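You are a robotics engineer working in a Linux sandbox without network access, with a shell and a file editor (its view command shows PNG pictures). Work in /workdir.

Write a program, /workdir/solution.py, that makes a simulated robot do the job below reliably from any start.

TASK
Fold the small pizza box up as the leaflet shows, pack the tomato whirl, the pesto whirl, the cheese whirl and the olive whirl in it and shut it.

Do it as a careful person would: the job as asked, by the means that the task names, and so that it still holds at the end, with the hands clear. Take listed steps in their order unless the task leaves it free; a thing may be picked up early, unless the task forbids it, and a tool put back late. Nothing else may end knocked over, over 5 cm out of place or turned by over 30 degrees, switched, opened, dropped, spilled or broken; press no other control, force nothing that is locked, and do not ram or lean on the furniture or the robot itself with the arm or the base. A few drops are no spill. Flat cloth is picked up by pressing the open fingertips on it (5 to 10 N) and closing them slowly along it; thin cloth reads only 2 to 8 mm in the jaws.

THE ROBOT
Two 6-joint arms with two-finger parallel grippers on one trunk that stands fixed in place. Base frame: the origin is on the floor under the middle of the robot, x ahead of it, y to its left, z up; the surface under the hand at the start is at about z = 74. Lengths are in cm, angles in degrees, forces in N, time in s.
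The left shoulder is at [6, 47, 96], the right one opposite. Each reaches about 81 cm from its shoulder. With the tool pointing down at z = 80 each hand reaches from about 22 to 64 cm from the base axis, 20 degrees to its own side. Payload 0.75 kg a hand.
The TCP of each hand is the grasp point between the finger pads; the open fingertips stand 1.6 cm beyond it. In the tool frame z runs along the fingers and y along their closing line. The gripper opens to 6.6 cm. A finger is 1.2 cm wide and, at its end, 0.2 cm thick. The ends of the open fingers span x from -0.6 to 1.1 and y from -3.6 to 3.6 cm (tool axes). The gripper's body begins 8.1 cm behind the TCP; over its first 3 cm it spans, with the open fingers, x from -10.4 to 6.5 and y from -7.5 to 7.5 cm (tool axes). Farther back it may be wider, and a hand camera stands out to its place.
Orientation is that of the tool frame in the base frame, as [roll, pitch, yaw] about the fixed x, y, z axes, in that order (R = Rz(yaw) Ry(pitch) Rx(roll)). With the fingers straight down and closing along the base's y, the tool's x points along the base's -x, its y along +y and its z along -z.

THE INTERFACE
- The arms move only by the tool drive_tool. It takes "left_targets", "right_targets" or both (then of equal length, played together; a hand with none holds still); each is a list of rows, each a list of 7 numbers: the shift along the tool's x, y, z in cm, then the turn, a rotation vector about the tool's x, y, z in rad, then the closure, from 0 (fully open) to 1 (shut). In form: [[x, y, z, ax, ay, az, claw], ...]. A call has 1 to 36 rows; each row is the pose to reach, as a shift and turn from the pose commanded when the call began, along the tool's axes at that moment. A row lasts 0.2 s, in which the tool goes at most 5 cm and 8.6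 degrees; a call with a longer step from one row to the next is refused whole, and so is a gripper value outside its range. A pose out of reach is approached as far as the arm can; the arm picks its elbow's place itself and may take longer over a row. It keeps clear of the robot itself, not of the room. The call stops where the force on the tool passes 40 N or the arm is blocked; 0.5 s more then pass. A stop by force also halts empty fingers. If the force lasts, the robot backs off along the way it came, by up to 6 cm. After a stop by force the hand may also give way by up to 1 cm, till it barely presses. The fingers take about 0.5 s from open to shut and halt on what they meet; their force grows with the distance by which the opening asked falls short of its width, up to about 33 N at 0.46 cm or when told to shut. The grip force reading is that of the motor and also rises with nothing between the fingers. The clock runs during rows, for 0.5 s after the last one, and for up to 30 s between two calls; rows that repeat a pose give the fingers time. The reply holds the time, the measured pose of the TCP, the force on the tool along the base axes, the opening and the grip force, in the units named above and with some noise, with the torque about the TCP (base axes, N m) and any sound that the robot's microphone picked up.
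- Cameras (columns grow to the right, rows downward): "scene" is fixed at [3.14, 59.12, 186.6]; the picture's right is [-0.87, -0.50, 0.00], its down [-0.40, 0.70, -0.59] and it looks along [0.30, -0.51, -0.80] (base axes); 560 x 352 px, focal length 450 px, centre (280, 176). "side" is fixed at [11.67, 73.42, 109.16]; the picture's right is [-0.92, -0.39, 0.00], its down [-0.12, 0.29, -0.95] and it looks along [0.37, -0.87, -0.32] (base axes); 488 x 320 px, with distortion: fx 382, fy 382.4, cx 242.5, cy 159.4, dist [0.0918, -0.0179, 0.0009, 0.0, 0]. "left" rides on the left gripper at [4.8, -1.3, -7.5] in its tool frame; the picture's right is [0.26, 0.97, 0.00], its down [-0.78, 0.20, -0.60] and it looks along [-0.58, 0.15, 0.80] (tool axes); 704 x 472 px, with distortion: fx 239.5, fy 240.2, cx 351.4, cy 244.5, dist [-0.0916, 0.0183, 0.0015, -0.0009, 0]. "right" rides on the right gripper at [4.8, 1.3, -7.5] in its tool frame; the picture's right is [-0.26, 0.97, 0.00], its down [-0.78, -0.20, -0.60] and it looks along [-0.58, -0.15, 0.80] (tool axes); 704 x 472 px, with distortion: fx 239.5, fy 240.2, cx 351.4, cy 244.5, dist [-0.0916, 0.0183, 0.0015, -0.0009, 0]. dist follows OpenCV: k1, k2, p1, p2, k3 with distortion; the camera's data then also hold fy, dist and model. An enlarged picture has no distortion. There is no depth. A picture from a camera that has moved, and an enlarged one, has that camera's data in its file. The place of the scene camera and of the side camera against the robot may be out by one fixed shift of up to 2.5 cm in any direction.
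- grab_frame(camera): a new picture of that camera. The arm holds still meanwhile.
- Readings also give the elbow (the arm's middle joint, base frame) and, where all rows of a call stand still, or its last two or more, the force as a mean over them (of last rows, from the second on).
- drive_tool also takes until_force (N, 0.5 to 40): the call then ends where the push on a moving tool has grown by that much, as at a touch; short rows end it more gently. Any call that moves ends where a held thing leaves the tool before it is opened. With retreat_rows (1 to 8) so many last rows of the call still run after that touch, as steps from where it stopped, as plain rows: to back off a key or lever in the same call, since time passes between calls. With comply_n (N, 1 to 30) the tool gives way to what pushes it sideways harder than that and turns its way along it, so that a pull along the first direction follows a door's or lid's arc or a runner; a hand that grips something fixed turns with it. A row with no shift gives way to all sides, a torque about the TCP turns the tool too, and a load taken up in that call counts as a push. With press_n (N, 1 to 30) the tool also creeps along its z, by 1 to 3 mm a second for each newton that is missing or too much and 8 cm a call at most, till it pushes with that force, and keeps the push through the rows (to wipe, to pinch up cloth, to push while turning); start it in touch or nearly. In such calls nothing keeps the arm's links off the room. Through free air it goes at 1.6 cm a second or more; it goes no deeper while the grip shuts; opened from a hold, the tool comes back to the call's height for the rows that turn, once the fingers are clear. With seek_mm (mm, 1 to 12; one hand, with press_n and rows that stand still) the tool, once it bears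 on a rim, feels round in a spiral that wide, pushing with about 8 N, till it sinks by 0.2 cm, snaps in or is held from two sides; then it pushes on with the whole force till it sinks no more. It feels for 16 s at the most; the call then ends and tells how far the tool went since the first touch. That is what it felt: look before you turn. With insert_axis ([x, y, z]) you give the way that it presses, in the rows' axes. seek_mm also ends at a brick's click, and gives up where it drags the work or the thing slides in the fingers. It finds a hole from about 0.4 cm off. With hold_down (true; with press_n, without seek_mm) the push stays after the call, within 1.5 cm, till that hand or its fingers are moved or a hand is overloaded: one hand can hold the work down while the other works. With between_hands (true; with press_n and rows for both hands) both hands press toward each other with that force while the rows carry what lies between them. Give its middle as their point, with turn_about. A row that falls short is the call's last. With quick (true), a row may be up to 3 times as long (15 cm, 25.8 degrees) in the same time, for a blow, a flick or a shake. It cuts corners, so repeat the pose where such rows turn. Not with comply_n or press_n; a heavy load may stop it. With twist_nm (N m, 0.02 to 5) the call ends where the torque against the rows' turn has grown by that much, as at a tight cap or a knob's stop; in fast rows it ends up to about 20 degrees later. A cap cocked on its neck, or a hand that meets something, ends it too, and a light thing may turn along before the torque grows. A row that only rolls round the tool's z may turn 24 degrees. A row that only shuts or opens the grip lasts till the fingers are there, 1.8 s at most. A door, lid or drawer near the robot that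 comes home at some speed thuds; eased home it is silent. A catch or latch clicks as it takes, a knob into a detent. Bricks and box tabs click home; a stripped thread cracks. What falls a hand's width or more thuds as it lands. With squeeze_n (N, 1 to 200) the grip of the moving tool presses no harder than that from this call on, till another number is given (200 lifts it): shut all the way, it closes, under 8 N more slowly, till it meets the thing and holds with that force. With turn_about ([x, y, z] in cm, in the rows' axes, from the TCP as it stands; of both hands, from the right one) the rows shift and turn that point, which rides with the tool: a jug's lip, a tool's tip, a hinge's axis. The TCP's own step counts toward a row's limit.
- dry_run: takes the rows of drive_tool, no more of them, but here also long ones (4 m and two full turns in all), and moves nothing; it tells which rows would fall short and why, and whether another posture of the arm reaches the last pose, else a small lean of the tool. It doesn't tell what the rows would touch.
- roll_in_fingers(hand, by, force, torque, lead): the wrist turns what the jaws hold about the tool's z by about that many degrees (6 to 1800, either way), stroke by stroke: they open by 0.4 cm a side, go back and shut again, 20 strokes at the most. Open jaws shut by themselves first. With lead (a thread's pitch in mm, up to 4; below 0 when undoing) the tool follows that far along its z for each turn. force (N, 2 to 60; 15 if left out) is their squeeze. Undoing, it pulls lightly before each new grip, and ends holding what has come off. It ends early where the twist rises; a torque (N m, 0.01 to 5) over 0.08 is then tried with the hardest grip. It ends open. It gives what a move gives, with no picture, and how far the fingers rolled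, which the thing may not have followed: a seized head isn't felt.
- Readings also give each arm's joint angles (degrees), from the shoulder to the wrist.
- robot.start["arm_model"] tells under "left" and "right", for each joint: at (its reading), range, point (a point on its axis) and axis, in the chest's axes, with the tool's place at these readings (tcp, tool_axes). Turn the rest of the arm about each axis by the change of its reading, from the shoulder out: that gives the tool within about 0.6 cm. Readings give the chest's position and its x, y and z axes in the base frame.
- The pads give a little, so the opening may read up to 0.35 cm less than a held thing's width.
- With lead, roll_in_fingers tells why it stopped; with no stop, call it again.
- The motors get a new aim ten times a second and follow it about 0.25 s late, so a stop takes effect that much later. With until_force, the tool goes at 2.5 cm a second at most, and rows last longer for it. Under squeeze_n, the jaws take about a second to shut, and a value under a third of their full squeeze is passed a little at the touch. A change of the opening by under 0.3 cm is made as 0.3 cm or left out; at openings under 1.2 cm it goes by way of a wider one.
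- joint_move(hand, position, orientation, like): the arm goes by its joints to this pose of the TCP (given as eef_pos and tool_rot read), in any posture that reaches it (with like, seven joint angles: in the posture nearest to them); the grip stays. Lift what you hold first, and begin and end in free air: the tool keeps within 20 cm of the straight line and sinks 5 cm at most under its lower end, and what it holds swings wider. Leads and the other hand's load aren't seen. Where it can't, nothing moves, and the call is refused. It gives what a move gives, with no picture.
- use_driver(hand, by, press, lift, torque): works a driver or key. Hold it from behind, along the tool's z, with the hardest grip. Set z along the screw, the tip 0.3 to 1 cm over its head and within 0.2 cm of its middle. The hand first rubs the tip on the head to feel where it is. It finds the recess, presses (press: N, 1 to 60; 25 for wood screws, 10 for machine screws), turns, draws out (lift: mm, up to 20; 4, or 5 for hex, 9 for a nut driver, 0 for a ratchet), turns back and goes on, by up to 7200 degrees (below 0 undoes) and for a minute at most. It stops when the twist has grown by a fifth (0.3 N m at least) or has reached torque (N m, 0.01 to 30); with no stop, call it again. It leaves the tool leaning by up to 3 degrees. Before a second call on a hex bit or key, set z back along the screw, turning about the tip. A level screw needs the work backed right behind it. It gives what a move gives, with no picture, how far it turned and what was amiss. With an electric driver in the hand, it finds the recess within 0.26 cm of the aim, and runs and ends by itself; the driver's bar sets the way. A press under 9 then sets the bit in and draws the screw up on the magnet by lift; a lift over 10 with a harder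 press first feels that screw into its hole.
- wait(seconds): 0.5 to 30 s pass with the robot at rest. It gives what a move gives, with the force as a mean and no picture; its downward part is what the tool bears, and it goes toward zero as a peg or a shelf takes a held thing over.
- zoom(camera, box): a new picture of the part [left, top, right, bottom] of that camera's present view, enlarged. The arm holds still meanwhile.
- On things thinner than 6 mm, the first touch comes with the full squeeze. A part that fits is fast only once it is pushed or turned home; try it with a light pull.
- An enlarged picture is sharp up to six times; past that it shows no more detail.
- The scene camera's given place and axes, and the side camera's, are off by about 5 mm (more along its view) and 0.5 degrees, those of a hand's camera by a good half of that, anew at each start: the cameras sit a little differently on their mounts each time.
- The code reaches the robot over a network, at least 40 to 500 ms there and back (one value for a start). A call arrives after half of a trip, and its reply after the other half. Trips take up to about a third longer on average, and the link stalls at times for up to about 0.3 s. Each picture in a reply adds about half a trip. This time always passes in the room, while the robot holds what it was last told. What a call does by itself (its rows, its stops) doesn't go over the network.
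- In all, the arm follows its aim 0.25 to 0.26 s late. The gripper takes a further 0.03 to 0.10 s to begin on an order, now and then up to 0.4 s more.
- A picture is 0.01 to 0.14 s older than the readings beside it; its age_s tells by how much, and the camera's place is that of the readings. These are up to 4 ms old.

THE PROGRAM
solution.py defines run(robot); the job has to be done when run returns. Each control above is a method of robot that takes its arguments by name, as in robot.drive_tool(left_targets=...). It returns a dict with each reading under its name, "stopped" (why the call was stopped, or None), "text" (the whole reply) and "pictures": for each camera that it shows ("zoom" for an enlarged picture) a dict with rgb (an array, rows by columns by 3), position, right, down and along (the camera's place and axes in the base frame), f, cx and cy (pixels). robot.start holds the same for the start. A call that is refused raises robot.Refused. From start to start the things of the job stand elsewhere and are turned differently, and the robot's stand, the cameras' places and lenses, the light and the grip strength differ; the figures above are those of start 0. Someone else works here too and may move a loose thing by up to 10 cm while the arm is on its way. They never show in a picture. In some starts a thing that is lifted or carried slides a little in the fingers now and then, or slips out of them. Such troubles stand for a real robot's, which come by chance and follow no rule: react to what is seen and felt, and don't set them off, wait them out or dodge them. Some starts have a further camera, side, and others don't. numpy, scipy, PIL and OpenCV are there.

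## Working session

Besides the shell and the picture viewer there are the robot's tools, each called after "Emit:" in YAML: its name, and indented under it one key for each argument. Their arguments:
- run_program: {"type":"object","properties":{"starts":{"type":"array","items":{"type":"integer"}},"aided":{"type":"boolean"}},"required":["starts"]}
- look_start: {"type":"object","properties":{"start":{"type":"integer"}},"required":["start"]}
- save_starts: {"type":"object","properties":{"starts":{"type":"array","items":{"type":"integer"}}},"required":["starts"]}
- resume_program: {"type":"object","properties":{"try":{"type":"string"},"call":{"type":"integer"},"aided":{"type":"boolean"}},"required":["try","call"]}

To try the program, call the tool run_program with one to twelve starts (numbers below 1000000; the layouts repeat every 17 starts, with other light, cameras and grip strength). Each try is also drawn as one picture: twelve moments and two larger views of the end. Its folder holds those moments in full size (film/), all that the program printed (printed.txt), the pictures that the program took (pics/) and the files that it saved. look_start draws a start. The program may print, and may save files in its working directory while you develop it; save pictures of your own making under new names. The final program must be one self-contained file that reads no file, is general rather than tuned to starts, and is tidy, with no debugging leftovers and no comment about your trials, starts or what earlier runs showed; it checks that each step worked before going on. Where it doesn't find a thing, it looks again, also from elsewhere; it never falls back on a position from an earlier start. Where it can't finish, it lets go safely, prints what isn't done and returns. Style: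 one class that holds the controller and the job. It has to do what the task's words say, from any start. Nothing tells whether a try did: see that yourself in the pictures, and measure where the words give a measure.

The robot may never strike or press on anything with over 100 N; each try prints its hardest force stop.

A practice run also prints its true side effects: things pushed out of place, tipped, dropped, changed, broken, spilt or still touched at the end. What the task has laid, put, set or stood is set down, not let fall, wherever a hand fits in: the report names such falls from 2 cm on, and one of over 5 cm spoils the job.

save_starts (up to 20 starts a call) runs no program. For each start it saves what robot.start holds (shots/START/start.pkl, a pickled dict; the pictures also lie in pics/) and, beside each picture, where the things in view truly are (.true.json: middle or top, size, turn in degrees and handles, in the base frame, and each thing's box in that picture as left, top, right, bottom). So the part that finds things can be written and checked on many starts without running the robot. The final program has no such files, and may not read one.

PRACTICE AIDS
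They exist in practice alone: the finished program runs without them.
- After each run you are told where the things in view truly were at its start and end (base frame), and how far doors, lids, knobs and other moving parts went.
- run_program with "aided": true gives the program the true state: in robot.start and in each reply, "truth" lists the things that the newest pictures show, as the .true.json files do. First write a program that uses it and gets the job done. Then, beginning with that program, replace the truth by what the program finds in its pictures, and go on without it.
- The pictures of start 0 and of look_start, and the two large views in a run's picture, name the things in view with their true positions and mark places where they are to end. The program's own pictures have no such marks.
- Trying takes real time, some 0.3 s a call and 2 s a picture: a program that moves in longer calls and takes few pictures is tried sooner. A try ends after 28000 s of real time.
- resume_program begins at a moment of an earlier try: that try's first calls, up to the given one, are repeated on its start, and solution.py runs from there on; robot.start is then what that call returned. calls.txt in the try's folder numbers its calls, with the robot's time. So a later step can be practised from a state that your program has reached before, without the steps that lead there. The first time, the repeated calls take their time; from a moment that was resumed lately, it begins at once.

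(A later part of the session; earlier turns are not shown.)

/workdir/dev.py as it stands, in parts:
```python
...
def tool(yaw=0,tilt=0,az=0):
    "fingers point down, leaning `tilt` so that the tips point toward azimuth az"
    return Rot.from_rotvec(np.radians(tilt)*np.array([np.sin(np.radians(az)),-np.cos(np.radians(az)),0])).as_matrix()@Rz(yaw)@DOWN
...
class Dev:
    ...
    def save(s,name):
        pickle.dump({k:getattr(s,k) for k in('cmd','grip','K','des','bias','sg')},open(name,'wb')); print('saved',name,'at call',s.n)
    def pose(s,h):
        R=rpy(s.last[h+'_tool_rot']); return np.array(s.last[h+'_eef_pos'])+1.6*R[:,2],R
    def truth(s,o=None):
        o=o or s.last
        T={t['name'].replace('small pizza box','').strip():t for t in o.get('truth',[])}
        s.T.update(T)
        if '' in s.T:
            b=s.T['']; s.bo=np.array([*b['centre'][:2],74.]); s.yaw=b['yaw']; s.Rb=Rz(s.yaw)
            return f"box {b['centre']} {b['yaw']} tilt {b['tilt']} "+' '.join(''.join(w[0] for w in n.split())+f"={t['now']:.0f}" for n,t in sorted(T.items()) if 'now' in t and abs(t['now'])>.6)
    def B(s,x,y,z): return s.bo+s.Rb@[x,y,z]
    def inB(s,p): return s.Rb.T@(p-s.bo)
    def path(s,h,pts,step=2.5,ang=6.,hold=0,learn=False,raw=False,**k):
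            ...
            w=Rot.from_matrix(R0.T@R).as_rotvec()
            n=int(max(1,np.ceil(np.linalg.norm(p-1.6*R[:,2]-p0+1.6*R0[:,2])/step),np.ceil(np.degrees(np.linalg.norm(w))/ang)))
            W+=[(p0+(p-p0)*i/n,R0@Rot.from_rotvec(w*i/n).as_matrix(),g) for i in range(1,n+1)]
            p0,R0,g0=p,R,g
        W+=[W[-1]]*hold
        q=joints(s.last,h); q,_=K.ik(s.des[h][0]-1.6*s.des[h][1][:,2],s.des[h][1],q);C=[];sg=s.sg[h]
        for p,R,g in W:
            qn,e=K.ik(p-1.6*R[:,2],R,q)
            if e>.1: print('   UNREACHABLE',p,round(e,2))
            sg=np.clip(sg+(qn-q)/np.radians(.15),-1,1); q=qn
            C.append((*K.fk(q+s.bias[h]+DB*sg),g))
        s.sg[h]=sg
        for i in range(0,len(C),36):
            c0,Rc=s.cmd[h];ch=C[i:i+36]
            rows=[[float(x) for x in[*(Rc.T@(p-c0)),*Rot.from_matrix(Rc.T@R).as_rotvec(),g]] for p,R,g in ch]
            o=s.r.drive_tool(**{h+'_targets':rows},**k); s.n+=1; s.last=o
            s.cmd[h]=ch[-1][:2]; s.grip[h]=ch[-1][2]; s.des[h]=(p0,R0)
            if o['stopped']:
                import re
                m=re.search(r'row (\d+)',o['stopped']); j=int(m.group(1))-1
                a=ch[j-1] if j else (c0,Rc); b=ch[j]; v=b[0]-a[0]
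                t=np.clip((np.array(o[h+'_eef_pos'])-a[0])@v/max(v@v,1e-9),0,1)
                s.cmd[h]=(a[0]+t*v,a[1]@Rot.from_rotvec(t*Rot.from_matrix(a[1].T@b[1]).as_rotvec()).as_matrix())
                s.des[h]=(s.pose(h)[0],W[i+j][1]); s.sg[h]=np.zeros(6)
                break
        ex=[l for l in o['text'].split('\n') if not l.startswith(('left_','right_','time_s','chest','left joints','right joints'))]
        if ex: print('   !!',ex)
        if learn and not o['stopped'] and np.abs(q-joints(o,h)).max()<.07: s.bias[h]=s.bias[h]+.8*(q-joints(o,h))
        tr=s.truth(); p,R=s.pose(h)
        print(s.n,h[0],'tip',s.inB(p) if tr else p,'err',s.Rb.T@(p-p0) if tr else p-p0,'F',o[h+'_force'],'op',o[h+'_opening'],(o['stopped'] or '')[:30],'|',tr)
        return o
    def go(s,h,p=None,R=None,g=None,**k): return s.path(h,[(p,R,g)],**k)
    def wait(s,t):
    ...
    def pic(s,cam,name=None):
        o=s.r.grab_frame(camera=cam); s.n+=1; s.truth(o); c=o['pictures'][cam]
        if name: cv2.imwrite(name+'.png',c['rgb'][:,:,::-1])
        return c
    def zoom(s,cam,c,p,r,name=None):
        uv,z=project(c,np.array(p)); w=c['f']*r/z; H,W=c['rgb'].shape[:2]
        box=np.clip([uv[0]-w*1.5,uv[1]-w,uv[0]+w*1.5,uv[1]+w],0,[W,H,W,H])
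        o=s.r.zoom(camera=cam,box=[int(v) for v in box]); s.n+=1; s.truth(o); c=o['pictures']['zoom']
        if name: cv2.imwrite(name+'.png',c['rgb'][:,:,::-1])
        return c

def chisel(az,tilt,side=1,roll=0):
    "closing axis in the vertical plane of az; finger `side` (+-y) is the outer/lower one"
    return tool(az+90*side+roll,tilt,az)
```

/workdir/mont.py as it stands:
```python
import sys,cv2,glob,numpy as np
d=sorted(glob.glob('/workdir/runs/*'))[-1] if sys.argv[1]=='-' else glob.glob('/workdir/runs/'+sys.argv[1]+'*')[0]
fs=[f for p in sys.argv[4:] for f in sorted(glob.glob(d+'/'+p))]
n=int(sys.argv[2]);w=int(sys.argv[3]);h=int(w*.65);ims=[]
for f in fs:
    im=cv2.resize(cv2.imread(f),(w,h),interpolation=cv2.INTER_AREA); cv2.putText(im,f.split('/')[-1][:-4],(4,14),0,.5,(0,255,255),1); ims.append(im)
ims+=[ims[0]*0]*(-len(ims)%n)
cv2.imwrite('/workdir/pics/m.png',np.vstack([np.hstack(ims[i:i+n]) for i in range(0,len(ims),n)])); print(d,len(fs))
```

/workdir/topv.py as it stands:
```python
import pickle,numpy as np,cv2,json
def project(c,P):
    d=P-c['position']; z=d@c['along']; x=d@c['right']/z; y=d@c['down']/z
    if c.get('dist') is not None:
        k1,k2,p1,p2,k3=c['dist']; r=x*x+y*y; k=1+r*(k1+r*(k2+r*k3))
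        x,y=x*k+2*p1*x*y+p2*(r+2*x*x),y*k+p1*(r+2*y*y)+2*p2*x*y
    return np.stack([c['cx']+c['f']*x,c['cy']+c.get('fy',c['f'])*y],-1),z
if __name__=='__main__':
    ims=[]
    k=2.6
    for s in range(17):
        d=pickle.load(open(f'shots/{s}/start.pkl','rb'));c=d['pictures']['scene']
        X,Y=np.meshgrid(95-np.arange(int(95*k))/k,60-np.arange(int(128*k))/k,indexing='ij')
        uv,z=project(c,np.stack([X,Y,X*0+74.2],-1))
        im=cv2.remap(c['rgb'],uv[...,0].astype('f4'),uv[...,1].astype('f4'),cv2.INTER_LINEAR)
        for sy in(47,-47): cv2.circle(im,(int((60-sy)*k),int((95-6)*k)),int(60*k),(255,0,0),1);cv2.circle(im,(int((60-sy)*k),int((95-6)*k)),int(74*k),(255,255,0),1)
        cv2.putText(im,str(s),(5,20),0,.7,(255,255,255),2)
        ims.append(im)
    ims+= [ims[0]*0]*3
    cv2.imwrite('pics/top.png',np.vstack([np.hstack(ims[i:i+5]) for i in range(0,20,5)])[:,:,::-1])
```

```bash
cd /workdir; cat $(ls -d runs/* | tail -1)/log.txt; python3 mont.py - 4 400 'a*.png'
```

```text
1 l tip [  0.01 -14.09  18.05] err [ 0.01 -0.09  0.05] F [14.2, -9.8, 0.9] op 6.6  | box [41.1, 7.8, 74.1] -177.0 tilt 0 
2 r tip [0.32 9.39 6.99] err [ 0.32  0.39 -1.01] F [-12.7, -17.1, 0.2] op 6.6  | box [41.1, 7.8, 74.1] -177.0 tilt 0 
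3 r tip [0.19 9.09 1.82] err [ 0.19  0.09 -0.18] F [2.2, 3.2, 4.9] op 6.6  | box [41.1, 7.8, 74.1] -177.0 tilt 0 
4 r tip [0.17 9.1  0.6 ] err [-0.25 -0.38  1.4 ] F [-9.7, -12.1, 20.5] op 6.6  | box [41.5, 8.3, 74.1] -177.0 tilt 0 
a1 20 off [-3.1  -0.   -1.13]
   UNREACHABLE [51.04 13.21 84.31] 3.59
   UNREACHABLE [51.86 12.55 83.72] 4.65
   UNREACHABLE [52.68 11.89 83.13] 5.87
5 l tip [-9.04 -5.1  14.09] err [ 2.31 -2.2   4.96] F [-5.0, 2.9, -0.8] op 6.6  | box [41.5, 8.4, 74.1] -177.0 tilt 0 
   UNREACHABLE [52.68 11.89 81.13] 8.81
   UNREACHABLE [52.68 11.89 79.13] 10.65
   UNREACHABLE [52.68 11.89 77.13] 12.59
6 l tip [-10.1   -4.03  11.03] err [ 1.24 -1.13  7.9 ] F [-4.3, 3.0, 2.7] op 6.6  | box [41.5, 8.4, 74.1] -177.0 tilt 0 
   UNREACHABLE [52.68 11.89 76.65] 13.06
   UNREACHABLE [52.68 11.89 76.17] 13.54
   UNREACHABLE [52.68 11.89 75.69] 14.03
   UNREACHABLE [52.68 11.89 75.21] 14.51
   UNREACHABLE [52.68 11.89 74.73] 15.0
7 l tip [-10.34  -3.62   9.48] err [ 0.9  -0.71  8.75] F [-0.5, 0.9, 3.8] op 6.6  | box [41.6, 8.4, 74.1] -177.0 tilt 0 
z 8.346566537797683
   UNREACHABLE [52.59 11.89 75.1 ] 14.62
   UNREACHABLE [52.51 11.88 75.48] 14.23
   UNREACHABLE [52.43 11.88 75.86] 13.84
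   UNREACHABLE [52.35 11.87 76.23] 13.46
   UNREACHABLE [52.26 11.87 76.61] 13.08
   UNREACHABLE [52.18 11.86 76.98] 12.7
   UNREACHABLE [52.1  11.86 77.36] 12.31
   UNREACHABLE [52.02 11.86 77.74] 11.93
   UNREACHABLE [51.93 11.85 78.11] 11.56
   UNREACHABLE [51.85 11.85 78.49] 11.18
   UNREACHABLE [51.77 11.84 78.86] 10.8
   UNREACHABLE [51.69 11.84 79.24] 10.43
   UNREACHABLE [51.6  11.83 79.62] 10.05
   UNREACHABLE [51.52 11.83 79.99] 9.68
   UNREACHABLE [51.44 11.82 80.37] 9.31
   UNREACHABLE [51.36 11.82 80.74] 8.94
   UNREACHABLE [51.27 11.82 81.12] 8.58
   UNREACHABLE [51.19 11.81 81.5 ] 8.21
   UNREACHABLE [51.11 11.81 81.87] 7.85
   UNREACHABLE [51.03 11.8  82.25] 7.49
   UNREACHABLE [50.94 11.8  82.62] 7.14
   UNREACHABLE [50.86 11.79 83.  ] 6.78
   UNREACHABLE [50.78 11.79 83.38] 6.44
8 l tip [-7.88 -4.12 13.85] err [ 1.46 -1.21  4.47] F [-1.9, 2.1, -1.3] op 6.6  | box [41.6, 8.4, 74.1] -177.0 tilt 0 
   UNREACHABLE [50.77 11.79 83.66] 6.19
   UNREACHABLE [50.75 11.79 83.94] 5.95
10 l tip [-7.65 -4.22 13.59] err [ 1.67 -1.31  3.66] F [-4.3, 3.4, -2.5] op 6.6  | box [41.6, 8.4, 74.1] -177.0 tilt 0 
   UNREACHABLE [50.71 11.79 84.16] 5.75
   UNREACHABLE [50.67 11.78 84.39] 5.55
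   UNREACHABLE [50.63 11.78 84.61] 5.35
11 l tip [-7.43 -4.3  13.25] err [ 1.76 -1.39  2.63] F [14.9, -9.2, -2.2] op 6.6  | box [41.6, 8.4, 74.1] -177.0 tilt 0 
   UNREACHABLE [50.52 11.78 84.88] 5.11
   UNREACHABLE [50.41 11.77 85.14] 4.87
   UNREACHABLE [50.3  11.77 85.41] 4.63
   UNREACHABLE [50.19 11.76 85.68] 4.4
12 l tip [-6.94 -4.34 13.55] err [ 1.81 -1.43  1.88] F [3.7, 0.2, -5.0] op 6.6  | box [41.6, 8.4, 74.1] -177.0 tilt 0 
   UNREACHABLE [51.01 11.8  83.79] 6.04
   UNREACHABLE [51.83 11.85 81.9 ] 7.85
   UNREACHABLE [52.65 11.89 80.02] 9.71
   UNREACHABLE [53.48 11.93 78.13] 11.6
14 l tip [-10.22  -4.59  12.08] err [ 1.82 -1.69  7.95] F [-2.0, 0.8, 3.1] op 6.6  | box [41.6, 8.4, 74.1] -177.0 tilt 0 
   UNREACHABLE [53.48 11.93 80.46] 9.58
   UNREACHABLE [53.48 11.93 82.8 ] 7.68
   UNREACHABLE [53.48 11.93 85.13] 6.21
15 l tip [-8.74 -5.89 13.59] err [ 3.3  -2.99  2.46] F [1.7, -1.7, -7.1] op 6.6  | box [41.6, 8.4, 74.1] -177.0 tilt 0 
saved s1.pkl at call 15
a2 50 off [-0.   -2.12 -2.53]
   UNREACHABLE [52.67 12.87 85.09] 5.5
   UNREACHABLE [51.87 13.81 85.05] 5.15
   UNREACHABLE [51.07 14.75 85.02] 3.88
   UNREACHABLE [50.26 15.69 84.98] 7.77
   UNREACHABLE [49.46 16.63 84.94] 11.2
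   UNREACHABLE [48.66 17.56 84.9 ] 15.49
   UNREACHABLE [47.85 18.5  84.87] 19.61
   UNREACHABLE [47.05 19.44 84.83] 23.36
   UNREACHABLE [46.25 20.38 84.79] 26.77
   UNREACHABLE [45.45 21.32 84.75] 29.9
   UNREACHABLE [44.64 22.26 84.72] 32.79
   UNREACHABLE [43.84 23.2  84.68] 35.5
   UNREACHABLE [43.04 24.14 84.64] 38.05
   UNREACHABLE [42.23 25.08 84.6 ] 40.46
   UNREACHABLE [41.43 26.01 84.57] 42.75
   UNREACHABLE [40.63 26.95 84.53] 44.94
/workdir/runs/012_start7 2
```

View /workdir/pics/m.png

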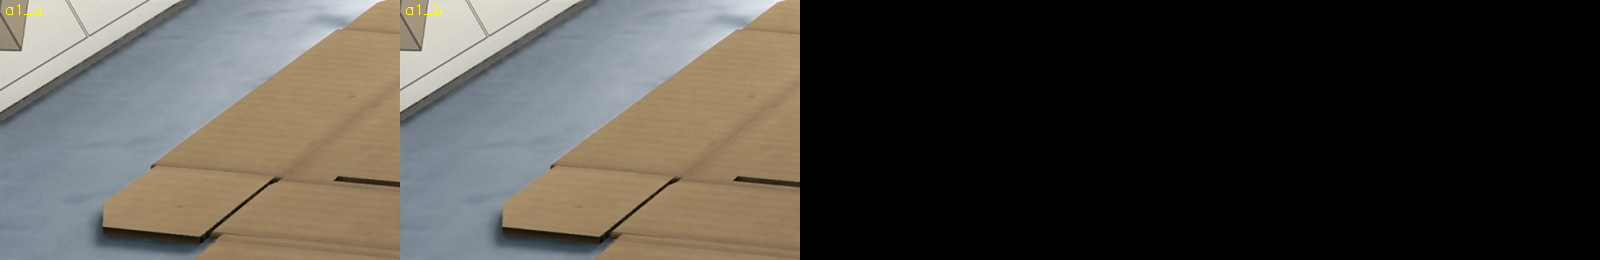

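```bash
cd /workdir; python3 - <<'E'
s=open('/workdir/dev.py').read()
s=s.replace("if e>.1: print('   UNREACHABLE',p,round(e,2))","if e>.5: print('   UNREACHABLE',p,round(e,2),np.degrees(qn)); raise Stop()")
s+='''
class Stop(Exception): pass
def guard(f):
    def run(robot):
        try: f(robot)
        except Exception as e:
            import traceback; print(traceback.format_exc()[-600:])
    return run
'''
open('/workdir/dev.py','w').write(s)
E
cat > solution.py <<'E'
import sys
sys.path.insert(0,'/workdir')
from dev import *
@guard
def run(robot):
    d=Dev(robot); B=d.B
    side=robot.start['pictures']['side']
    d.go('left',B(0,-16,18))
    d.go('right',B(0,5,8),tool(0,12,60),0,learn=True)
    d.go('right',B(0,5,2),learn=True)
    d.go('right',B(0,5,-.6),step=.5)
    d.save('s1.pkl')
    def lift(name,e,n,L,tilt,sd,push=.7):
        e=np.array([*e,0.]);n=np.array([*n,0.]);up=np.array([0,0,1.])
        az=d.yaw+np.degrees(np.arctan2(n[1],n[0]))
        R=chisel(az,tilt,sd); off=R@[0,3.3*sd,0]; print(name,tilt,'off',d.Rb.T@off)
        bo,Rb=d.bo.copy(),d.Rb.copy()
        G=lambda p,**k:d.go('left',bo+Rb@p-off,R,0,**k)
        G(e-n*1.5+up*8); G(e-n*1.5+up*2,learn=True); G(e-n*1.5-up*.4,step=.5)
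        z=d.inB(d.pose('left')[0]+off)[2]; print('z',z)
        d.zoom('side',side,B(*e),5,name+'_0')
        G(e+n*push+up*(z-.1),step=.4)
        d.zoom('side',side,B(*e),5,name+'_a')
        for h in(.5,1,2):
            G(e+n*(L-np.sqrt((L-push)**2-h*h))+up*(z+h),step=.3)
        d.zoom('side',side,B(*e),5,name+'_b')
        G(e-n*2+up*2); G(e-n*2+up*10)
    lift('a1',(11,-14.35),(0,1),6,25,1)
    lift('a2',(0,-19.5),(0,1),10.8,50,1)
    lift('a3',(-11,-14.35),(0,1),6,50,1)
E
```

```text
(no output)
```

Emit:
run_program:
  starts: [7]
  aided: true

```text
start 7: the program ran to its end; ended at 58 s after 40 calls; force stops 2, the hardest at 41 N; side effects: none; picture: runs/013_start7/film.png
truly, at the start (base frame, cm): small pizza box middle [41.1, 7.8, 74.1], turned -177.0 degrees; tomato whirl middle [35.7, -35.6, 75.5], turned -81.0 degrees; small pizza box inside top [41.1, 7.7, 74.3], turned -177.0 degrees; pesto whirl middle [37.1, -44.1, 75.5], turned -11.0 degrees; cheese whirl middle [44.2, -34.2, 75.5], turned 59.0 degrees; olive whirl middle [45.6, -42.7, 75.5], turned 129.0 degrees; small pizza box right back ear middle [31.0, -3.9, 74.1], turned to 0.0 degrees (shut 90.0, open 0.0); small pizza box right side middle [30.4, 7.3, 74.1], turned to -0.0 degrees (shut 90.0, open 0.0); small pizza box back wall middle [41.7, -3.4, 74.1], turned to -0.0 degrees (shut 90.0, open 0.0); small pizza box right lid wing middle [32.6, -14.9, 74.1], turned to 0.0 degrees (shut 90.0, open 0.0); small pizza box lid middle [42.2, -14.1, 74.1], turned to 0.0 degrees (shut 90.0, open 0.0); small pizza box right front ear middle [29.8, 18.5, 74.1], turned to -0.0 degrees (shut 90.0, open 0.0); small pizza box left back ear middle [52.4, -2.8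, 74.1], turned to 0.0 degrees (shut 90.0, open 0.0); small pizza box front wall middle [40.5, 19.0, 74.1], turned to -0.0 degrees (shut 90.0, open 0.0); small pizza box left side middle [51.8, 8.4, 74.1], turned to -0.0 degrees (shut 90.0, open 0.0); small baking tray middle [40.7, -39.2, 74.5], turned -81.0 degrees
truly, at the end (base frame, cm): small pizza box middle [41.8, 8.2, 74.1], turned -178.0 degrees; tomato whirl middle [35.7, -35.6, 75.5], turned -81.0 degrees; small pizza box inside top [41.8, 8.0, 74.3], turned -178.0 degrees; pesto whirl middle [37.1, -44.1, 75.5], turned -11.0 degrees; cheese whirl middle [44.2, -34.2, 75.5], turned 59.0 degrees; olive whirl middle [45.6, -42.7, 75.5], turned 129.0 degrees; small pizza box back wall middle [42.2, -3.0, 74.1], turned to -0.0 degrees (shut 90.0, open 0.0); small pizza box right side middle [31.1, 7.8, 74.2], turned to 0.1 degrees (shut 90.0, open 0.0); small pizza box right back ear middle [31.5, -3.3, 74.2], turned to 0.1 degrees (shut 90.0, open 0.0); small pizza box left side middle [52.5, 8.6, 74.2], turned to 0.1 degrees (shut 90.0, open 0.0); small pizza box left back ear middle [52.8, -2.6, 74.2], turned to 0.1 degrees (shut 90.0, open 0.0); small pizza box left front ear middle [52.1, 19.8, 74.2], turned to 0.0 degrees (shut 90.0, open 0.0); small pizza box front wall middle [41.4, 19.4, 74.2], turned to 0.0 degrees (shut 90.0, open 0.0); small pizza box lid middle [42.5, -13.7, 74.1], turned to 0.0 degrees (shut 90.0, open 0.0); small pizza box inner wall middle [41.2, 25.2, 74.2], turned to -0.0 degrees (shut 90.0, open 0.0); small pizza box wall top middle [41.3, 22.3, 74.2], turned to -0.0 degrees (shut 90.0, open 0.0)
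truly, parts that move: small pizza box right back ear turns from 90 (shut) to 0 (open) degrees: 0 at the start, 0 to 0.1 on the way, 0.1 at the end; small pizza box right side turns from 90 (shut) to 0 (open) degrees: -0 at the start, -0 to 0.1 on the way, 0.1 at the end; small pizza box back wall turns from 90 (shut) to 0 (open) degrees: -0 at the start, -0 to 0.1 on the way, -0 at the end; small pizza box right lid wing turns from 90 (shut) to 0 (open) degrees: 0 at the start, 0 to 0 on the way, 0 at the end; small pizza box lid turns from 90 (shut) to 0 (open) degrees: 0 at the start, -0.1 to 0 on the way, 0 at the end; small pizza box right front ear turns from 90 (shut) to 0 (open) degrees: -0 at the start, -0 to -0 on the way, -0 at the end; small pizza box left back ear turns from 90 (shut) to 0 (open) degrees: 0 at the start, 0 to 0.1 on the way, 0.1 at the end; small pizza box front wall turns from 90 (shut) to 0 (open) degrees: -0 at the start, -0 to -0 on the way, 0 at the end
```

```bash
cd /workdir; cat $(ls -d runs/* | tail -1)/log.txt; python3 mont.py - 3 400 'a*.png'
```

```text
1 l tip [  0.13 -15.99  18.12] err [0.13 0.01 0.12] F [14.0, -9.0, 0.9] op 6.6  | box [41.1, 7.8, 74.1] -177.0 tilt 0 
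2 r tip [0.39 5.5  6.91] err [ 0.39  0.5  -1.09] F [-12.8, -18.9, 0.5] op 6.6  | box [41.1, 7.8, 74.1] -177.0 tilt 0 
3 r tip [0.18 4.94 1.82] err [ 0.18 -0.06 -0.18] F [2.4, 3.4, 5.1] op 6.6  | box [41.1, 7.8, 74.1] -177.0 tilt 0 
4 r tip [0.14 5.2  0.82] err [-0.39 -0.37  1.42] F [-5.0, -7.3, 16.3] op 6.6  | box [41.6, 8.4, 74.1] -177.0 tilt 0 
saved s1.pkl at call 4
a1 25 off [ 0.   -2.99 -1.39]
5 l tip [ 11.06 -12.72  10.01] err [-0.05  0.05  0.61] F [10.7, -6.1, -4.3] op 6.6  | box [41.7, 8.5, 74.1] -177.0 tilt 0 
6 l tip [ 11.43 -12.87   3.83] err [ 0.32 -0.11  0.44] F [3.9, -1.7, 5.9] op 6.6  | box [41.7, 8.5, 74.1] -177.0 tilt 0 
7 l tip [ 11.22 -12.93   1.44] err [ 0.11 -0.17  0.44] F [-7.6, 10.4, 25.7] op 6.6  | box [41.7, 8.5, 74.1] -177.0 tilt 0 
z 0.04416888746744973
   !! ['stops so far: 1, the hardest at 41 N', 'stopped in row 3 (left hand): the force on the tool passed its limit at 41 N (the readings are from after the stop); the commanded pose is now the measured one']
9 l tip [ 11.03 -12.76   1.48] err [-0.07 -2.2   0.14] F [0.9, -1.1, -0.9] op 6.6 stopped in row 3 (left hand):  | box [41.7, 8.5, 74.1] -177.0 tilt 0 
   !! ['stops so far: 1, the hardest at 41 N']
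11 l tip [ 11.64 -11.69   1.9 ] err [ 0.53 -1.15 -0.04] F [-4.6, 5.2, 0.3] op 6.6  | box [41.7, 8.5, 74.1] -177.0 tilt 0 
   !! ['stops so far: 1, the hardest at 41 N']
12 l tip [ 11.16 -11.24   3.15] err [ 0.06 -0.77  0.71] F [-1.8, 1.7, -8.3] op 6.6  | box [41.7, 8.5, 74.1] -177.0 tilt 0 
   !! ['stops so far: 1, the hardest at 41 N']
13 l tip [ 11.3  -10.96   4.18] err [ 0.19 -0.79  0.74] F [-2.6, 0.7, -7.8] op 6.6  | box [41.7, 8.5, 74.1] -177.0 tilt 0 
   !! ['stops so far: 1, the hardest at 41 N']
15 l tip [ 11.09 -14.     4.32] err [-0.02 -0.73  0.92] F [9.0, -7.2, -7.6] op 6.6  | box [41.7, 8.5, 74.1] -177.0 tilt 0 
   !! ['stops so far: 1, the hardest at 41 N']
16 l tip [ 11.19 -13.85  12.39] err [ 0.08 -0.58  0.99] F [-1.0, 0.6, -9.1] op 6.6  | box [41.7, 8.5, 74.1] -177.0 tilt 0 
a2 50 off [-0.   -2.12 -2.53]
   !! ['stops so far: 1, the hardest at 41 N']
17 l tip [ -0.22 -19.79  11.03] err [-0.22 -0.91  0.5 ] F [-11.2, 0.5, 3.4] op 6.6  | box [41.7, 8.5, 74.1] -177.0 tilt 0 
   !! ['stops so far: 1, the hardest at 41 N']
18 l tip [ -0.37 -19.9    5.08] err [-0.37 -1.03  0.55] F [-1.8, 0.8, 4.6] op 6.6  | box [41.7, 8.5, 74.1] -177.0 tilt 0 
   !! ['stops so far: 1, the hardest at 41 N']
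19 l tip [  0.24 -19.2    2.46] err [ 0.24 -0.32  0.33] F [-16.3, 7.5, 19.8] op 6.46  | box [41.7, 8.5, 74.1] -177.0 tilt 0 
z -0.07206602527500648
   !! ['stops so far: 2, the hardest at 41 N', 'stopped in row 6 (left hand): the force on the tool passed its limit at 40 N (the readings are from after the stop); the commanded pose is now the measured one']
21 l tip [ -0.24 -18.34   2.54] err [-0.24 -1.66  0.19] F [-1.6, -0.9, 0.8] op 6.6 stopped in row 6 (left hand):  | box [41.7, 8.5, 74.1] -177.0 tilt 0 
   !! ['stops so far: 2, the hardest at 41 N']
23 l tip [ -0.17 -18.07   3.32] err [-0.17 -1.4   0.37] F [7.8, 1.4, -9.1] op 6.6  | box [41.7, 8.5, 74.1] -177.0 tilt 0 
   !! ['stops so far: 2, the hardest at 41 N']
24 l tip [  0.12 -18.14   3.61] err [ 0.12 -1.51  0.15] F [7.5, -0.8, -9.7] op 6.6  | box [41.7, 8.5, 74.1] -177.0 tilt 0 
   !! ['stops so far: 2, the hardest at 41 N']
25 l tip [  0.04 -17.96   4.74] err [ 0.04 -1.48  0.29] F [10.0, -0.9, -9.4] op 6.6  | box [41.7, 8.5, 74.1] -177.0 tilt 0 
   !! ['stops so far: 2, the hardest at 41 N']
27 l tip [  0.04 -20.8    4.87] err [ 0.04 -1.43  0.34] F [10.6, -1.4, -9.6] op 6.6  | box [41.7, 8.5, 74.1] -177.0 tilt 0 
   !! ['stops so far: 2, the hardest at 41 N']
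28 l tip [ -0.38 -20.79  13.04] err [-0.38 -1.41  0.52] F [-2.6, -0.6, -8.1] op 6.6  | box [41.7, 8.5, 74.1] -177.0 tilt 0 
a3 50 off [-0.   -2.12 -2.53]
   !! ['stops so far: 2, the hardest at 41 N']
29 l tip [-10.87 -15.18  10.32] err [ 0.13 -1.45 -0.2 ] F [-14.8, 2.0, 2.7] op 6.6  | box [41.7, 8.5, 74.1] -177.0 tilt 0 
   !! ['stops so far: 2, the hardest at 41 N']
30 l tip [-10.89 -15.24   4.55] err [ 0.11 -1.51  0.03] F [-8.5, 2.2, 5.7] op 6.6  | box [41.7, 8.5, 74.1] -177.0 tilt 0 
   !! ['stops so far: 2, the hardest at 41 N']
31 l tip [-10.74 -13.95   2.46] err [ 0.26 -0.22  0.33] F [-20.2, 7.1, 16.0] op 6.48  | box [41.7, 8.5, 74.1] -177.0 tilt 0 
z -0.06781883244239849
   !! ['stops so far: 2, the hardest at 41 N']
33 l tip [-11.51 -12.79   2.5 ] err [-0.51 -1.26  0.14] F [-13.5, 13.1, 14.1] op 6.54  | box [41.7, 8.5, 74.1] -177.0 tilt 0 
   !! ['stops so far: 2, the hardest at 41 N']
35 l tip [-10.65 -12.11   2.53] err [ 0.16 -0.22 -0.43] F [8.0, -1.3, -7.4] op 6.58  | box [41.7, 8.3, 74.1] -178.0 tilt 0 
   !! ['stops so far: 2, the hardest at 41 N']
36 l tip [-10.36 -12.09   2.85] err [ 0.35 -0.16 -0.61] F [12.2, -2.7, -9.5] op 6.6  | box [41.8, 8.2, 74.1] -178.0 tilt 0 
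   !! ['stops so far: 2, the hardest at 41 N']
37 l tip [-10.28 -11.95   3.84] err [ 0.44 -0.32 -0.62] F [10.4, -1.9, -8.1] op 6.6  | box [41.8, 8.2, 74.1] -178.0 tilt 0 
   !! ['stops so far: 2, the hardest at 41 N']
39 l tip [-10.48 -15.01   3.99] err [ 0.18 -0.29 -0.54] F [12.9, -3.0, -8.7] op 6.6  | box [41.8, 8.2, 74.1] -178.0 tilt 0 
   !! ['stops so far: 2, the hardest at 41 N']
40 l tip [-10.93 -15.04  12.18] err [-0.27 -0.32 -0.34] F [-3.7, -1.9, -8.0] op 6.6  | box [41.8, 8.2, 74.1] -178.0 tilt 0 
/workdir/runs/013_start7 9
```

View /workdir/pics/m.png

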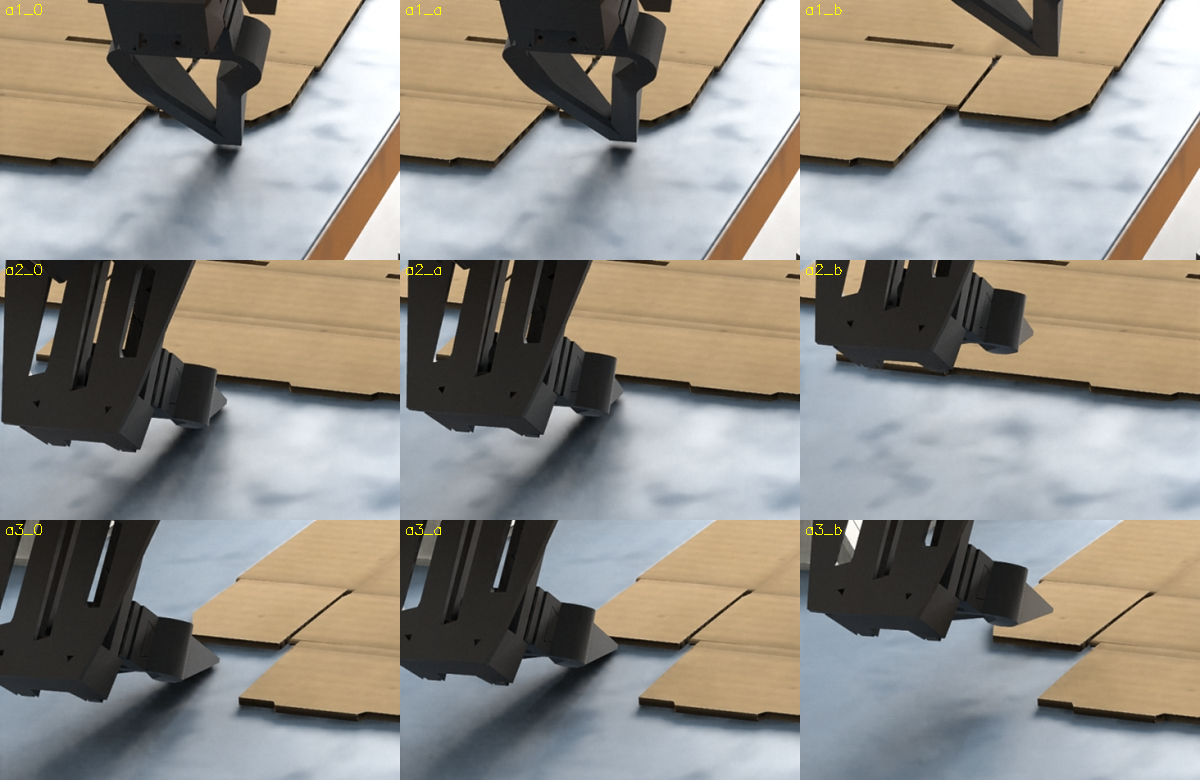

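```bash
cd /workdir
python3 - <<'E'
s=open('/workdir/dev.py').read()
s=s.replace("'left joints','right joints'","'left joints','right joints','stops so far'")
s=s.replace("s.des[h]=(s.pose(h)[0],W[i+j][1]); s.sg[h]=np.zeros(6)","s.des[h]=(s.pose(h)[0],W[i+j][1]); s.sg[h]=np.zeros(6)\n                if 'measured' in o['stopped']: s.cmd[h]=(np.array(o[h+'_eef_pos']),s.pose(h)[1])")
s=s.replace("""return f"box {b['centre']} {b['yaw']} tilt {b['tilt']} \"""","""return f"{b['centre'][0]},{b['centre'][1]},{b['yaw']:.0f} {b['tilt'] or ''} \"""")
s=s.replace("""'F',o[h+'_force'],'op',""","""'F',np.round(o[h+'_force']).astype(int),""")
s=s.replace("        if learn and not o['stopped'] and","        if learn and not o['stopped'] and")
open('/workdir/dev.py','w').write(s)
E
cat > solution.py <<'E'
import sys
sys.path.insert(0,'/workdir')
from dev import *
@guard
def run(robot):
    d=Dev(robot,'/workdir/runs/013_start7/s1.pkl'); B=d.B
    side=d.pic('side')
    def lift(name,e,n,L,tilt,sd,push=.7):
        e=np.array([*e,0.]);n=np.array([*n,0.]);up=np.array([0,0,1.])
        az=d.yaw+np.degrees(np.arctan2(n[1],n[0]))
        R=chisel(az,tilt,sd); off=R@[0,3.3*sd,0]; print(name,tilt,'off',d.Rb.T@off)
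        bo,Rb=d.bo.copy(),d.Rb.copy()
        G=lambda p,g=None,**k:d.go('left',bo+Rb@p-off,R,g,**k)
        G(e-n*1+up*8,0); G(e-n*1+up*2,learn=True); G(e-n*1-up*.4,step=.5)
        z=z0=d.pose('left')[0][2]; h=-.1
        while z<z0+.03:
            G(e-n*1+up*h); z=d.pose('left')[0][2]; h+=.1
        d.zoom('side',side,B(*e),4,name+'_0')
        for g in(.3,.6,.9):
            d.go('left',g=g,hold=2)
        d.zoom('side',side,B(*e),4,name+'_a')
        for k in(.3,.6,1,2):
            G(e-n*1+up*(h+k),step=.3)
        d.zoom('side',side,B(*e),4,name+'_b')
        G(e-n*4+up*2); G(e-n*4+up*10)
    lift('a1',(11,-14.35),(0,1),6,8,1)
    lift('a2',(0,-19.5),(0,1),10.8,8,1)
E
```

```text
(no output)
```

Emit:
resume_program:
  try: "013_start7"
  call: 4
  aided: true

```text
start 7: the program ran to its end; ended at 56 s after 37 calls; force stops 0; side effects: wj box is still touched; picture: runs/014_start7/film.png
truly, at the start (base frame, cm): small pizza box middle [41.1, 7.8, 74.1], turned -177.0 degrees; tomato whirl middle [35.7, -35.6, 75.5], turned -81.0 degrees; small pizza box inside top [41.1, 7.7, 74.3], turned -177.0 degrees; pesto whirl middle [37.1, -44.1, 75.5], turned -11.0 degrees; cheese whirl middle [44.2, -34.2, 75.5], turned 59.0 degrees; olive whirl middle [45.6, -42.7, 75.5], turned 129.0 degrees; small pizza box right back ear middle [31.0, -3.9, 74.1], turned to 0.0 degrees (shut 90.0, open 0.0); small pizza box right side middle [30.4, 7.3, 74.1], turned to -0.0 degrees (shut 90.0, open 0.0); small pizza box back wall middle [41.7, -3.4, 74.1], turned to -0.0 degrees (shut 90.0, open 0.0); small pizza box right lid wing middle [32.6, -14.9, 74.1], turned to 0.0 degrees (shut 90.0, open 0.0); small pizza box lid middle [42.2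, -14.1, 74.1], turned to 0.0 degrees (shut 90.0, open 0.0); small pizza box right front ear middle [29.8, 18.5, 74.1], turned to -0.0 degrees (shut 90.0, open 0.0); small pizza box left back ear middle [52.4, -2.8, 74.1], turned to 0.0 degrees (shut 90.0, open 0.0); small pizza box front wall middle [40.5, 19.0, 74.1], turned to -0.0 degrees (shut 90.0, open 0.0); small pizza box left side middle [51.8, 8.4, 74.1], turned to -0.0 degrees (shut 90.0, open 0.0); small baking tray middle [40.7, -39.2, 74.5], turned -81.0 degrees
truly, at the end (base frame, cm): small pizza box middle [41.8, 8.6, 74.1], turned -177.0 degrees; tomato whirl middle [35.7, -35.6, 75.5], turned -81.0 degrees; small pizza box inside top [41.8, 8.4, 74.3], turned -177.0 degrees; pesto whirl middle [37.1, -44.1, 75.5], turned -11.0 degrees; cheese whirl middle [44.2, -34.2, 75.5], turned 59.0 degrees; olive whirl middle [45.6, -42.7, 75.5], turned 129.0 degrees; small pizza box back wall middle [42.3, -2.6, 74.1], turned to 0.1 degrees (shut 90.0, open 0.0); small pizza box right back ear middle [31.6, -3.1, 74.2], turned to 0.1 degrees (shut 90.0, open 0.0); small pizza box right side middle [31.1, 8.1, 74.2], turned to 0.1 degrees (shut 90.0, open 0.0); small pizza box inner wall middle [41.0, 25.6, 74.2], turned to -0.0 degrees (shut 90.0, open 0.0); small pizza box left back ear middle [53.0, -2.0, 74.2], turned to 0.1 degrees (shut 90.0, open 0.0); small pizza box left side middle [52.5, 9.1, 74.2], turned to 0.1 degrees (shut 90.0, open 0.0); small pizza box wall top middle [41.1, 22.7, 74.2], turned to -0.0 degrees (shut 90.0, open 0.0); small pizza box front wall middle [41.2, 19.8, 74.2], turned to -0.0 degrees (shut 90.0, open 0.0); small pizza box lid middle [42.8, -13.3, 74.2], turned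 to -0.1 degrees (shut 90.0, open 0.0); small pizza box left front ear middle [51.9, 20.4, 74.2], turned to -0.0 degrees (shut 90.0, open 0.0)
truly, parts that move: small pizza box right back ear turns from 90 (shut) to 0 (open) degrees: 0 at the start, 0 to 0.1 on the way, 0.1 at the end; small pizza box right side turns from 90 (shut) to 0 (open) degrees: -0 at the start, -0 to 0.1 on the way, 0.1 at the end; small pizza box back wall turns from 90 (shut) to 0 (open) degrees: -0 at the start, -0 to 0.1 on the way, 0.1 at the end; small pizza box right lid wing turns from 90 (shut) to 0 (open) degrees: 0 at the start, 0 to 0 on the way, 0 at the end; small pizza box lid turns from 90 (shut) to 0 (open) degrees: 0 at the start, -0.1 to 0 on the way, -0.1 at the end; small pizza box right front ear turns from 90 (shut) to 0 (open) degrees: -0 at the start, -0 to -0 on the way, -0 at the end; small pizza box left back ear turns from 90 (shut) to 0 (open) degrees: 0 at the start, 0 to 0.1 on the way, 0.1 at the end; small pizza box front wall turns from 90 (shut) to 0 (open) degrees: -0 at the start, -0 to -0 on the way, -0 at the end
```

```bash
cd /workdir; cat $(ls -d runs/* | tail -1)/log.txt; python3 mont.py - 3 400 'a*.png'
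```

```text
a1 8 off [ 0.   -3.27 -0.46]
2 l tip [ 11.04 -12.22   8.79] err [ 0.04 -0.13  0.33] F [ 3 -2  6] 6.6  | 41.7,8.5,-177  
3 l tip [ 11.35 -12.29   2.86] err [ 0.35 -0.21  0.4 ] F [ 3 -3  5] 6.6  | 41.7,8.5,-177  
4 l tip [ 11.04 -12.18   0.46] err [ 0.04 -0.1   0.41] F [ 2  1 25] 6.6  | 41.7,8.5,-177  
5 l tip [ 11.14 -12.23   0.45] err [ 0.14 -0.14  0.1 ] F [ 1 -1 -7] 6.6  | 41.7,8.5,-177  
6 l tip [ 11.19 -12.26   0.46] err [ 0.19 -0.18  0.  ] F [ 2 -2 -8] 6.6  | 41.7,8.5,-177  
7 l tip [ 11.24 -12.17   0.52] err [ 0.24 -0.19 -0.04] F [ 3 -3 -9] 6.6  | 41.7,8.6,-177  
9 l tip [ 11.19 -12.1    0.58] err [ 0.19 -0.12  0.02] F [ 7 -6 -7] 4.6  | 41.7,8.6,-177  
10 l tip [ 11.24 -12.07   0.61] err [ 0.23 -0.09  0.06] F [ 2 -3 -7] 2.6  | 41.7,8.6,-177  
11 l tip [ 11.24 -12.04   0.64] err [ 0.24 -0.06  0.09] F [ 2 -4 -8] 0.6  | 41.7,8.6,-177  
13 l tip [ 11.23 -12.     0.96] err [ 0.23 -0.02 -0.  ] F [ 5 -6 -8] 0.6  | 41.7,8.6,-177  
14 l tip [ 11.31 -12.08   1.14] err [ 0.3  -0.1  -0.11] F [ 1 -2 -9] 0.6  | 41.7,8.6,-177  
15 l tip [ 11.22 -12.08   1.68] err [ 0.22 -0.09  0.03] F [ 3 -4 -9] 0.6  | 41.7,8.6,-177  
16 l tip [ 11.21 -12.21   2.64] err [ 0.21 -0.23 -0.02] F [ -1   2 -10] 0.6  | 41.7,8.6,-177  
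18 l tip [ 10.9  -14.83   2.74] err [-0.11  0.15  0.28] F [ 9 -8 -6] 0.6  | 41.7,8.6,-177  
19 l tip [ 10.67 -14.91  10.63] err [-0.44  0.08  0.17] F [-1  0 -9] 0.6  | 41.8,8.6,-177  
a2 8 off [ 0.   -3.27 -0.46]
20 l tip [ -0.01 -17.18   8.14] err [-0.01  0.06 -0.31] F [-12   6   0] 6.57  | 41.8,8.6,-177  
21 l tip [  0.16 -17.28   2.23] err [ 0.16 -0.04 -0.23] F [ 4 -2  5] 6.57  | 41.8,8.6,-177  
22 l tip [  0.2  -17.29   0.44] err [ 0.2  -0.06  0.38] F [-6  5 19] 6.6  | 41.8,8.6,-177  
23 l tip [  0.34 -17.42   0.44] err [ 0.34 -0.18  0.09] F [-2  0 -5] 6.57  | 41.8,8.6,-177  
24 l tip [  0.29 -17.44   0.46] err [ 0.29 -0.2   0.  ] F [ 1  0 -5] 6.57  | 41.8,8.6,-177  
25 l tip [  0.29 -17.42   0.49] err [ 0.29 -0.18 -0.07] F [ 4 -2 -7] 6.57  | 41.8,8.6,-177  
27 l tip [  0.24 -17.45   0.53] err [ 0.24 -0.21 -0.03] F [ 1  0 -6] 4.57  | 41.8,8.6,-177  
28 l tip [  0.22 -17.48   0.57] err [ 0.22 -0.25  0.01] F [ 1  0 -7] 2.67  | 41.8,8.6,-177  
29 l tip [  0.22 -17.39   0.63] err [ 0.22 -0.16  0.08] F [ 5 -2 -5] 0.75  | 41.8,8.6,-177  
31 l tip [  0.28 -17.42   0.78] err [ 0.28 -0.18 -0.18] F [ 4 -3 -9] 0.75  | 41.8,8.6,-177  
32 l tip [  0.24 -17.4    1.07] err [ 0.24 -0.17 -0.19] F [ 4 -3 -9] 0.75  | 41.8,8.6,-177  
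33 l tip [  0.32 -17.46   1.39] err [ 0.32 -0.23 -0.27] F [ 2 -1 -8] 0.75  | 41.8,8.6,-177  
34 l tip [  0.1  -17.43   2.51] err [ 0.1  -0.2  -0.15] F [ 0  1 -9] 0.75  | 41.8,8.6,-177  
36 l tip [ -0.11 -20.     2.58] err [-0.11  0.23  0.13] F [13 -6 -6] 0.75  | 41.8,8.6,-177  
37 l tip [ -0.41 -20.17  10.41] err [-0.41  0.06 -0.05] F [-2  0 -8] 0.75  | 41.8,8.6,-177  
/workdir/runs/014_start7 6
```

View /workdir/pics/m.png

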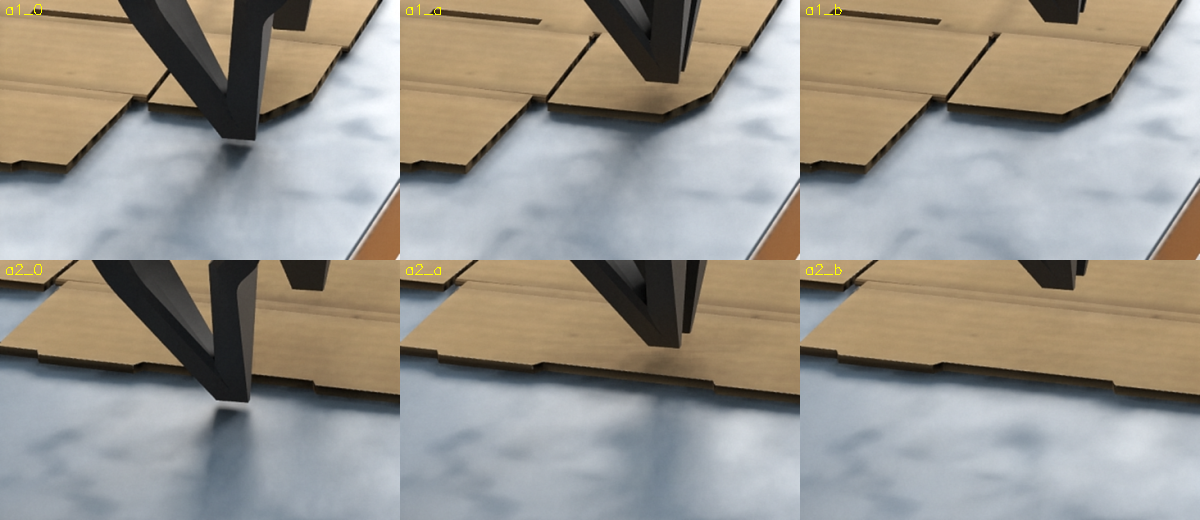

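```bash
cd /workdir; python3 - <<'E'
s=open('/workdir/dev.py').read()
s=s.replace("    def go(s,h,","""    def nudge(s,h,v,g=None,n=2,**k):
        c0,Rc=s.cmd[h]; g=s.grip[h] if g is None else g; v=np.array(v,float)
        rows=[[float(x) for x in[*(Rc.T@v*i/n),0,0,0,g]] for i in range(1,n+1)]
        o=s.r.drive_tool(**{h+'_targets':rows},**k); s.n+=1; s.last=o
        s.cmd[h]=(c0+v,Rc); s.grip[h]=g
        if o['stopped']: s.cmd[h]=(np.array(o[h+'_eef_pos']),s.pose(h)[1])
        tr=s.truth(); p,R=s.pose(h); s.des[h]=(p,s.des[h][1])
        print(s.n,h[0],'n',s.inB(p),np.round(o[h+'_force']).astype(int),(o['stopped'] or '')[:30],'|',tr)
    def go(s,h,""")
open('/workdir/dev.py','w').write(s)
E
cat > solution.py <<'E'
import sys
sys.path.insert(0,'/workdir')
from dev import *
@guard
def run(robot):
    d=Dev(robot,'/workdir/runs/013_start7/s1.pkl'); B=d.B
    side=d.pic('side')
    def lift(name,e,n,L,tilt,sd,push=.7):
        e=np.array([*e,0.]);n=np.array([*n,0.]);up=np.array([0,0,1.])
        az=d.yaw+np.degrees(np.arctan2(n[1],n[0]))
        R=chisel(az,tilt,sd); off=R@[0,3.3*sd,0]; print(name,tilt,'off',d.Rb.T@off)
        bo,Rb=d.bo.copy(),d.Rb.copy()
        G=lambda p,g=None,**k:d.go('left',bo+Rb@p-off,R,g,**k)
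        G(e-n*.6+up*8,0); G(e-n*.6+up*2,learn=True); G(e-n*.6-up*.2,step=.5)
        d.zoom('side',side,B(*e),4,name+'_0')
        d.nudge('left',Rb@(n*1+up*.7))
        for i in range(9):
            d.nudge('left',Rb@(n*.3+up*.3))
            if i in (3,8): d.zoom('side',side,B(*e),4,name+f'_{i}')
        G(e-n*4+up*2); G(e-n*4+up*10)
    lift('a1',(11,-14.35),(0,1),6,10,1)
    lift('a2',(0,-19.5),(0,1),10.8,35,1)
E
```

```text
(no output)
```

Emit:
resume_program:
  try: "013_start7"
  call: 4
  aided: true

```text
start 7: the program ran to its end; ended at 54 s after 37 calls; force stops 0; side effects: wj box is still touched; picture: runs/015_start7/film.png
truly, at the start (base frame, cm): small pizza box middle [41.1, 7.8, 74.1], turned -177.0 degrees; tomato whirl middle [35.7, -35.6, 75.5], turned -81.0 degrees; small pizza box inside top [41.1, 7.7, 74.3], turned -177.0 degrees; pesto whirl middle [37.1, -44.1, 75.5], turned -11.0 degrees; cheese whirl middle [44.2, -34.2, 75.5], turned 59.0 degrees; olive whirl middle [45.6, -42.7, 75.5], turned 129.0 degrees; small pizza box right back ear middle [31.0, -3.9, 74.1], turned to 0.0 degrees (shut 90.0, open 0.0); small pizza box right side middle [30.4, 7.3, 74.1], turned to -0.0 degrees (shut 90.0, open 0.0); small pizza box back wall middle [41.7, -3.4, 74.1], turned to -0.0 degrees (shut 90.0, open 0.0); small pizza box right lid wing middle [32.6, -14.9, 74.1], turned to 0.0 degrees (shut 90.0, open 0.0); small pizza box lid middle [42.2, -14.1, 74.1], turned to 0.0 degrees (shut 90.0, open 0.0); small pizza box right front ear middle [29.8, 18.5, 74.1], turned to -0.0 degrees (shut 90.0, open 0.0); small pizza box left back ear middle [52.4, -2.8, 74.1], turned to 0.0 degrees (shut 90.0, open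 0.0); small pizza box front wall middle [40.5, 19.0, 74.1], turned to -0.0 degrees (shut 90.0, open 0.0); small pizza box left side middle [51.8, 8.4, 74.1], turned to -0.0 degrees (shut 90.0, open 0.0); small baking tray middle [40.7, -39.2, 74.5], turned -81.0 degrees
truly, at the end (base frame, cm): small pizza box middle [42.1, 8.3, 74.1], turned -177.0 degrees; tomato whirl middle [35.7, -35.6, 75.5], turned -81.0 degrees; small pizza box inside top [42.1, 8.1, 74.3], turned -177.0 degrees; pesto whirl middle [37.1, -44.1, 75.5], turned -11.0 degrees; cheese whirl middle [44.2, -34.2, 75.5], turned 59.0 degrees; olive whirl middle [45.6, -42.7, 75.5], turned 129.0 degrees; small pizza box back wall middle [42.6, -3.0, 74.1], turned to 0.1 degrees (shut 90.0, open 0.0); small pizza box right side middle [31.4, 7.8, 74.2], turned to 0.1 degrees (shut 90.0, open 0.0); small pizza box right back ear middle [31.9, -3.4, 74.2], turned to 0.1 degrees (shut 90.0, open 0.0); small pizza box left side middle [52.8, 8.7, 74.2], turned to 0.1 degrees (shut 90.0, open 0.0); small pizza box left back ear middle [53.3, -2.4, 74.2], turned to 0.1 degrees (shut 90.0, open 0.0); small pizza box inner wall middle [41.3, 25.2, 74.3], turned to 0.7 degrees (shut 90.0, open 0.0); small pizza box wall top middle [41.4, 22.4, 74.2], turned to 0.5 degrees (shut 90.0, open 0.0); small pizza box lid middle [43.1, -13.7, 74.2], turned to -0.1 degrees (shut 90.0, open 0.0); small pizza box front wall middle [41.6, 19.5, 74.2], turned to 0.7 degrees (shut 90.0, open 0.0); small pizza box right lid wing middle [33.4, -14.4, 74.2], turned to 0.0 degrees (shut 90.0, open 0.0)
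truly, parts that move: small pizza box right back ear turns from 90 (shut) to 0 (open) degrees: 0 at the start, 0 to 0.1 on the way, 0.1 at the end; small pizza box right side turns from 90 (shut) to 0 (open) degrees: -0 at the start, -0 to 0.1 on the way, 0.1 at the end; small pizza box back wall turns from 90 (shut) to 0 (open) degrees: -0 at the start, -0 to 0.1 on the way, 0.1 at the end; small pizza box right lid wing turns from 90 (shut) to 0 (open) degrees: 0 at the start, 0 to 0 on the way, 0 at the end; small pizza box lid turns from 90 (shut) to 0 (open) degrees: 0 at the start, -0.1 to 0 on the way, -0.1 at the end; small pizza box right front ear turns from 90 (shut) to 0 (open) degrees: -0 at the start, -0 to -0 on the way, -0 at the end; small pizza box left back ear turns from 90 (shut) to 0 (open) degrees: 0 at the start, 0 to 0.1 on the way, 0.1 at the end; small pizza box front wall turns from 90 (shut) to 0 (open) degrees: -0 at the start, -0 to 0.7 on the way, 0.7 at the end
```

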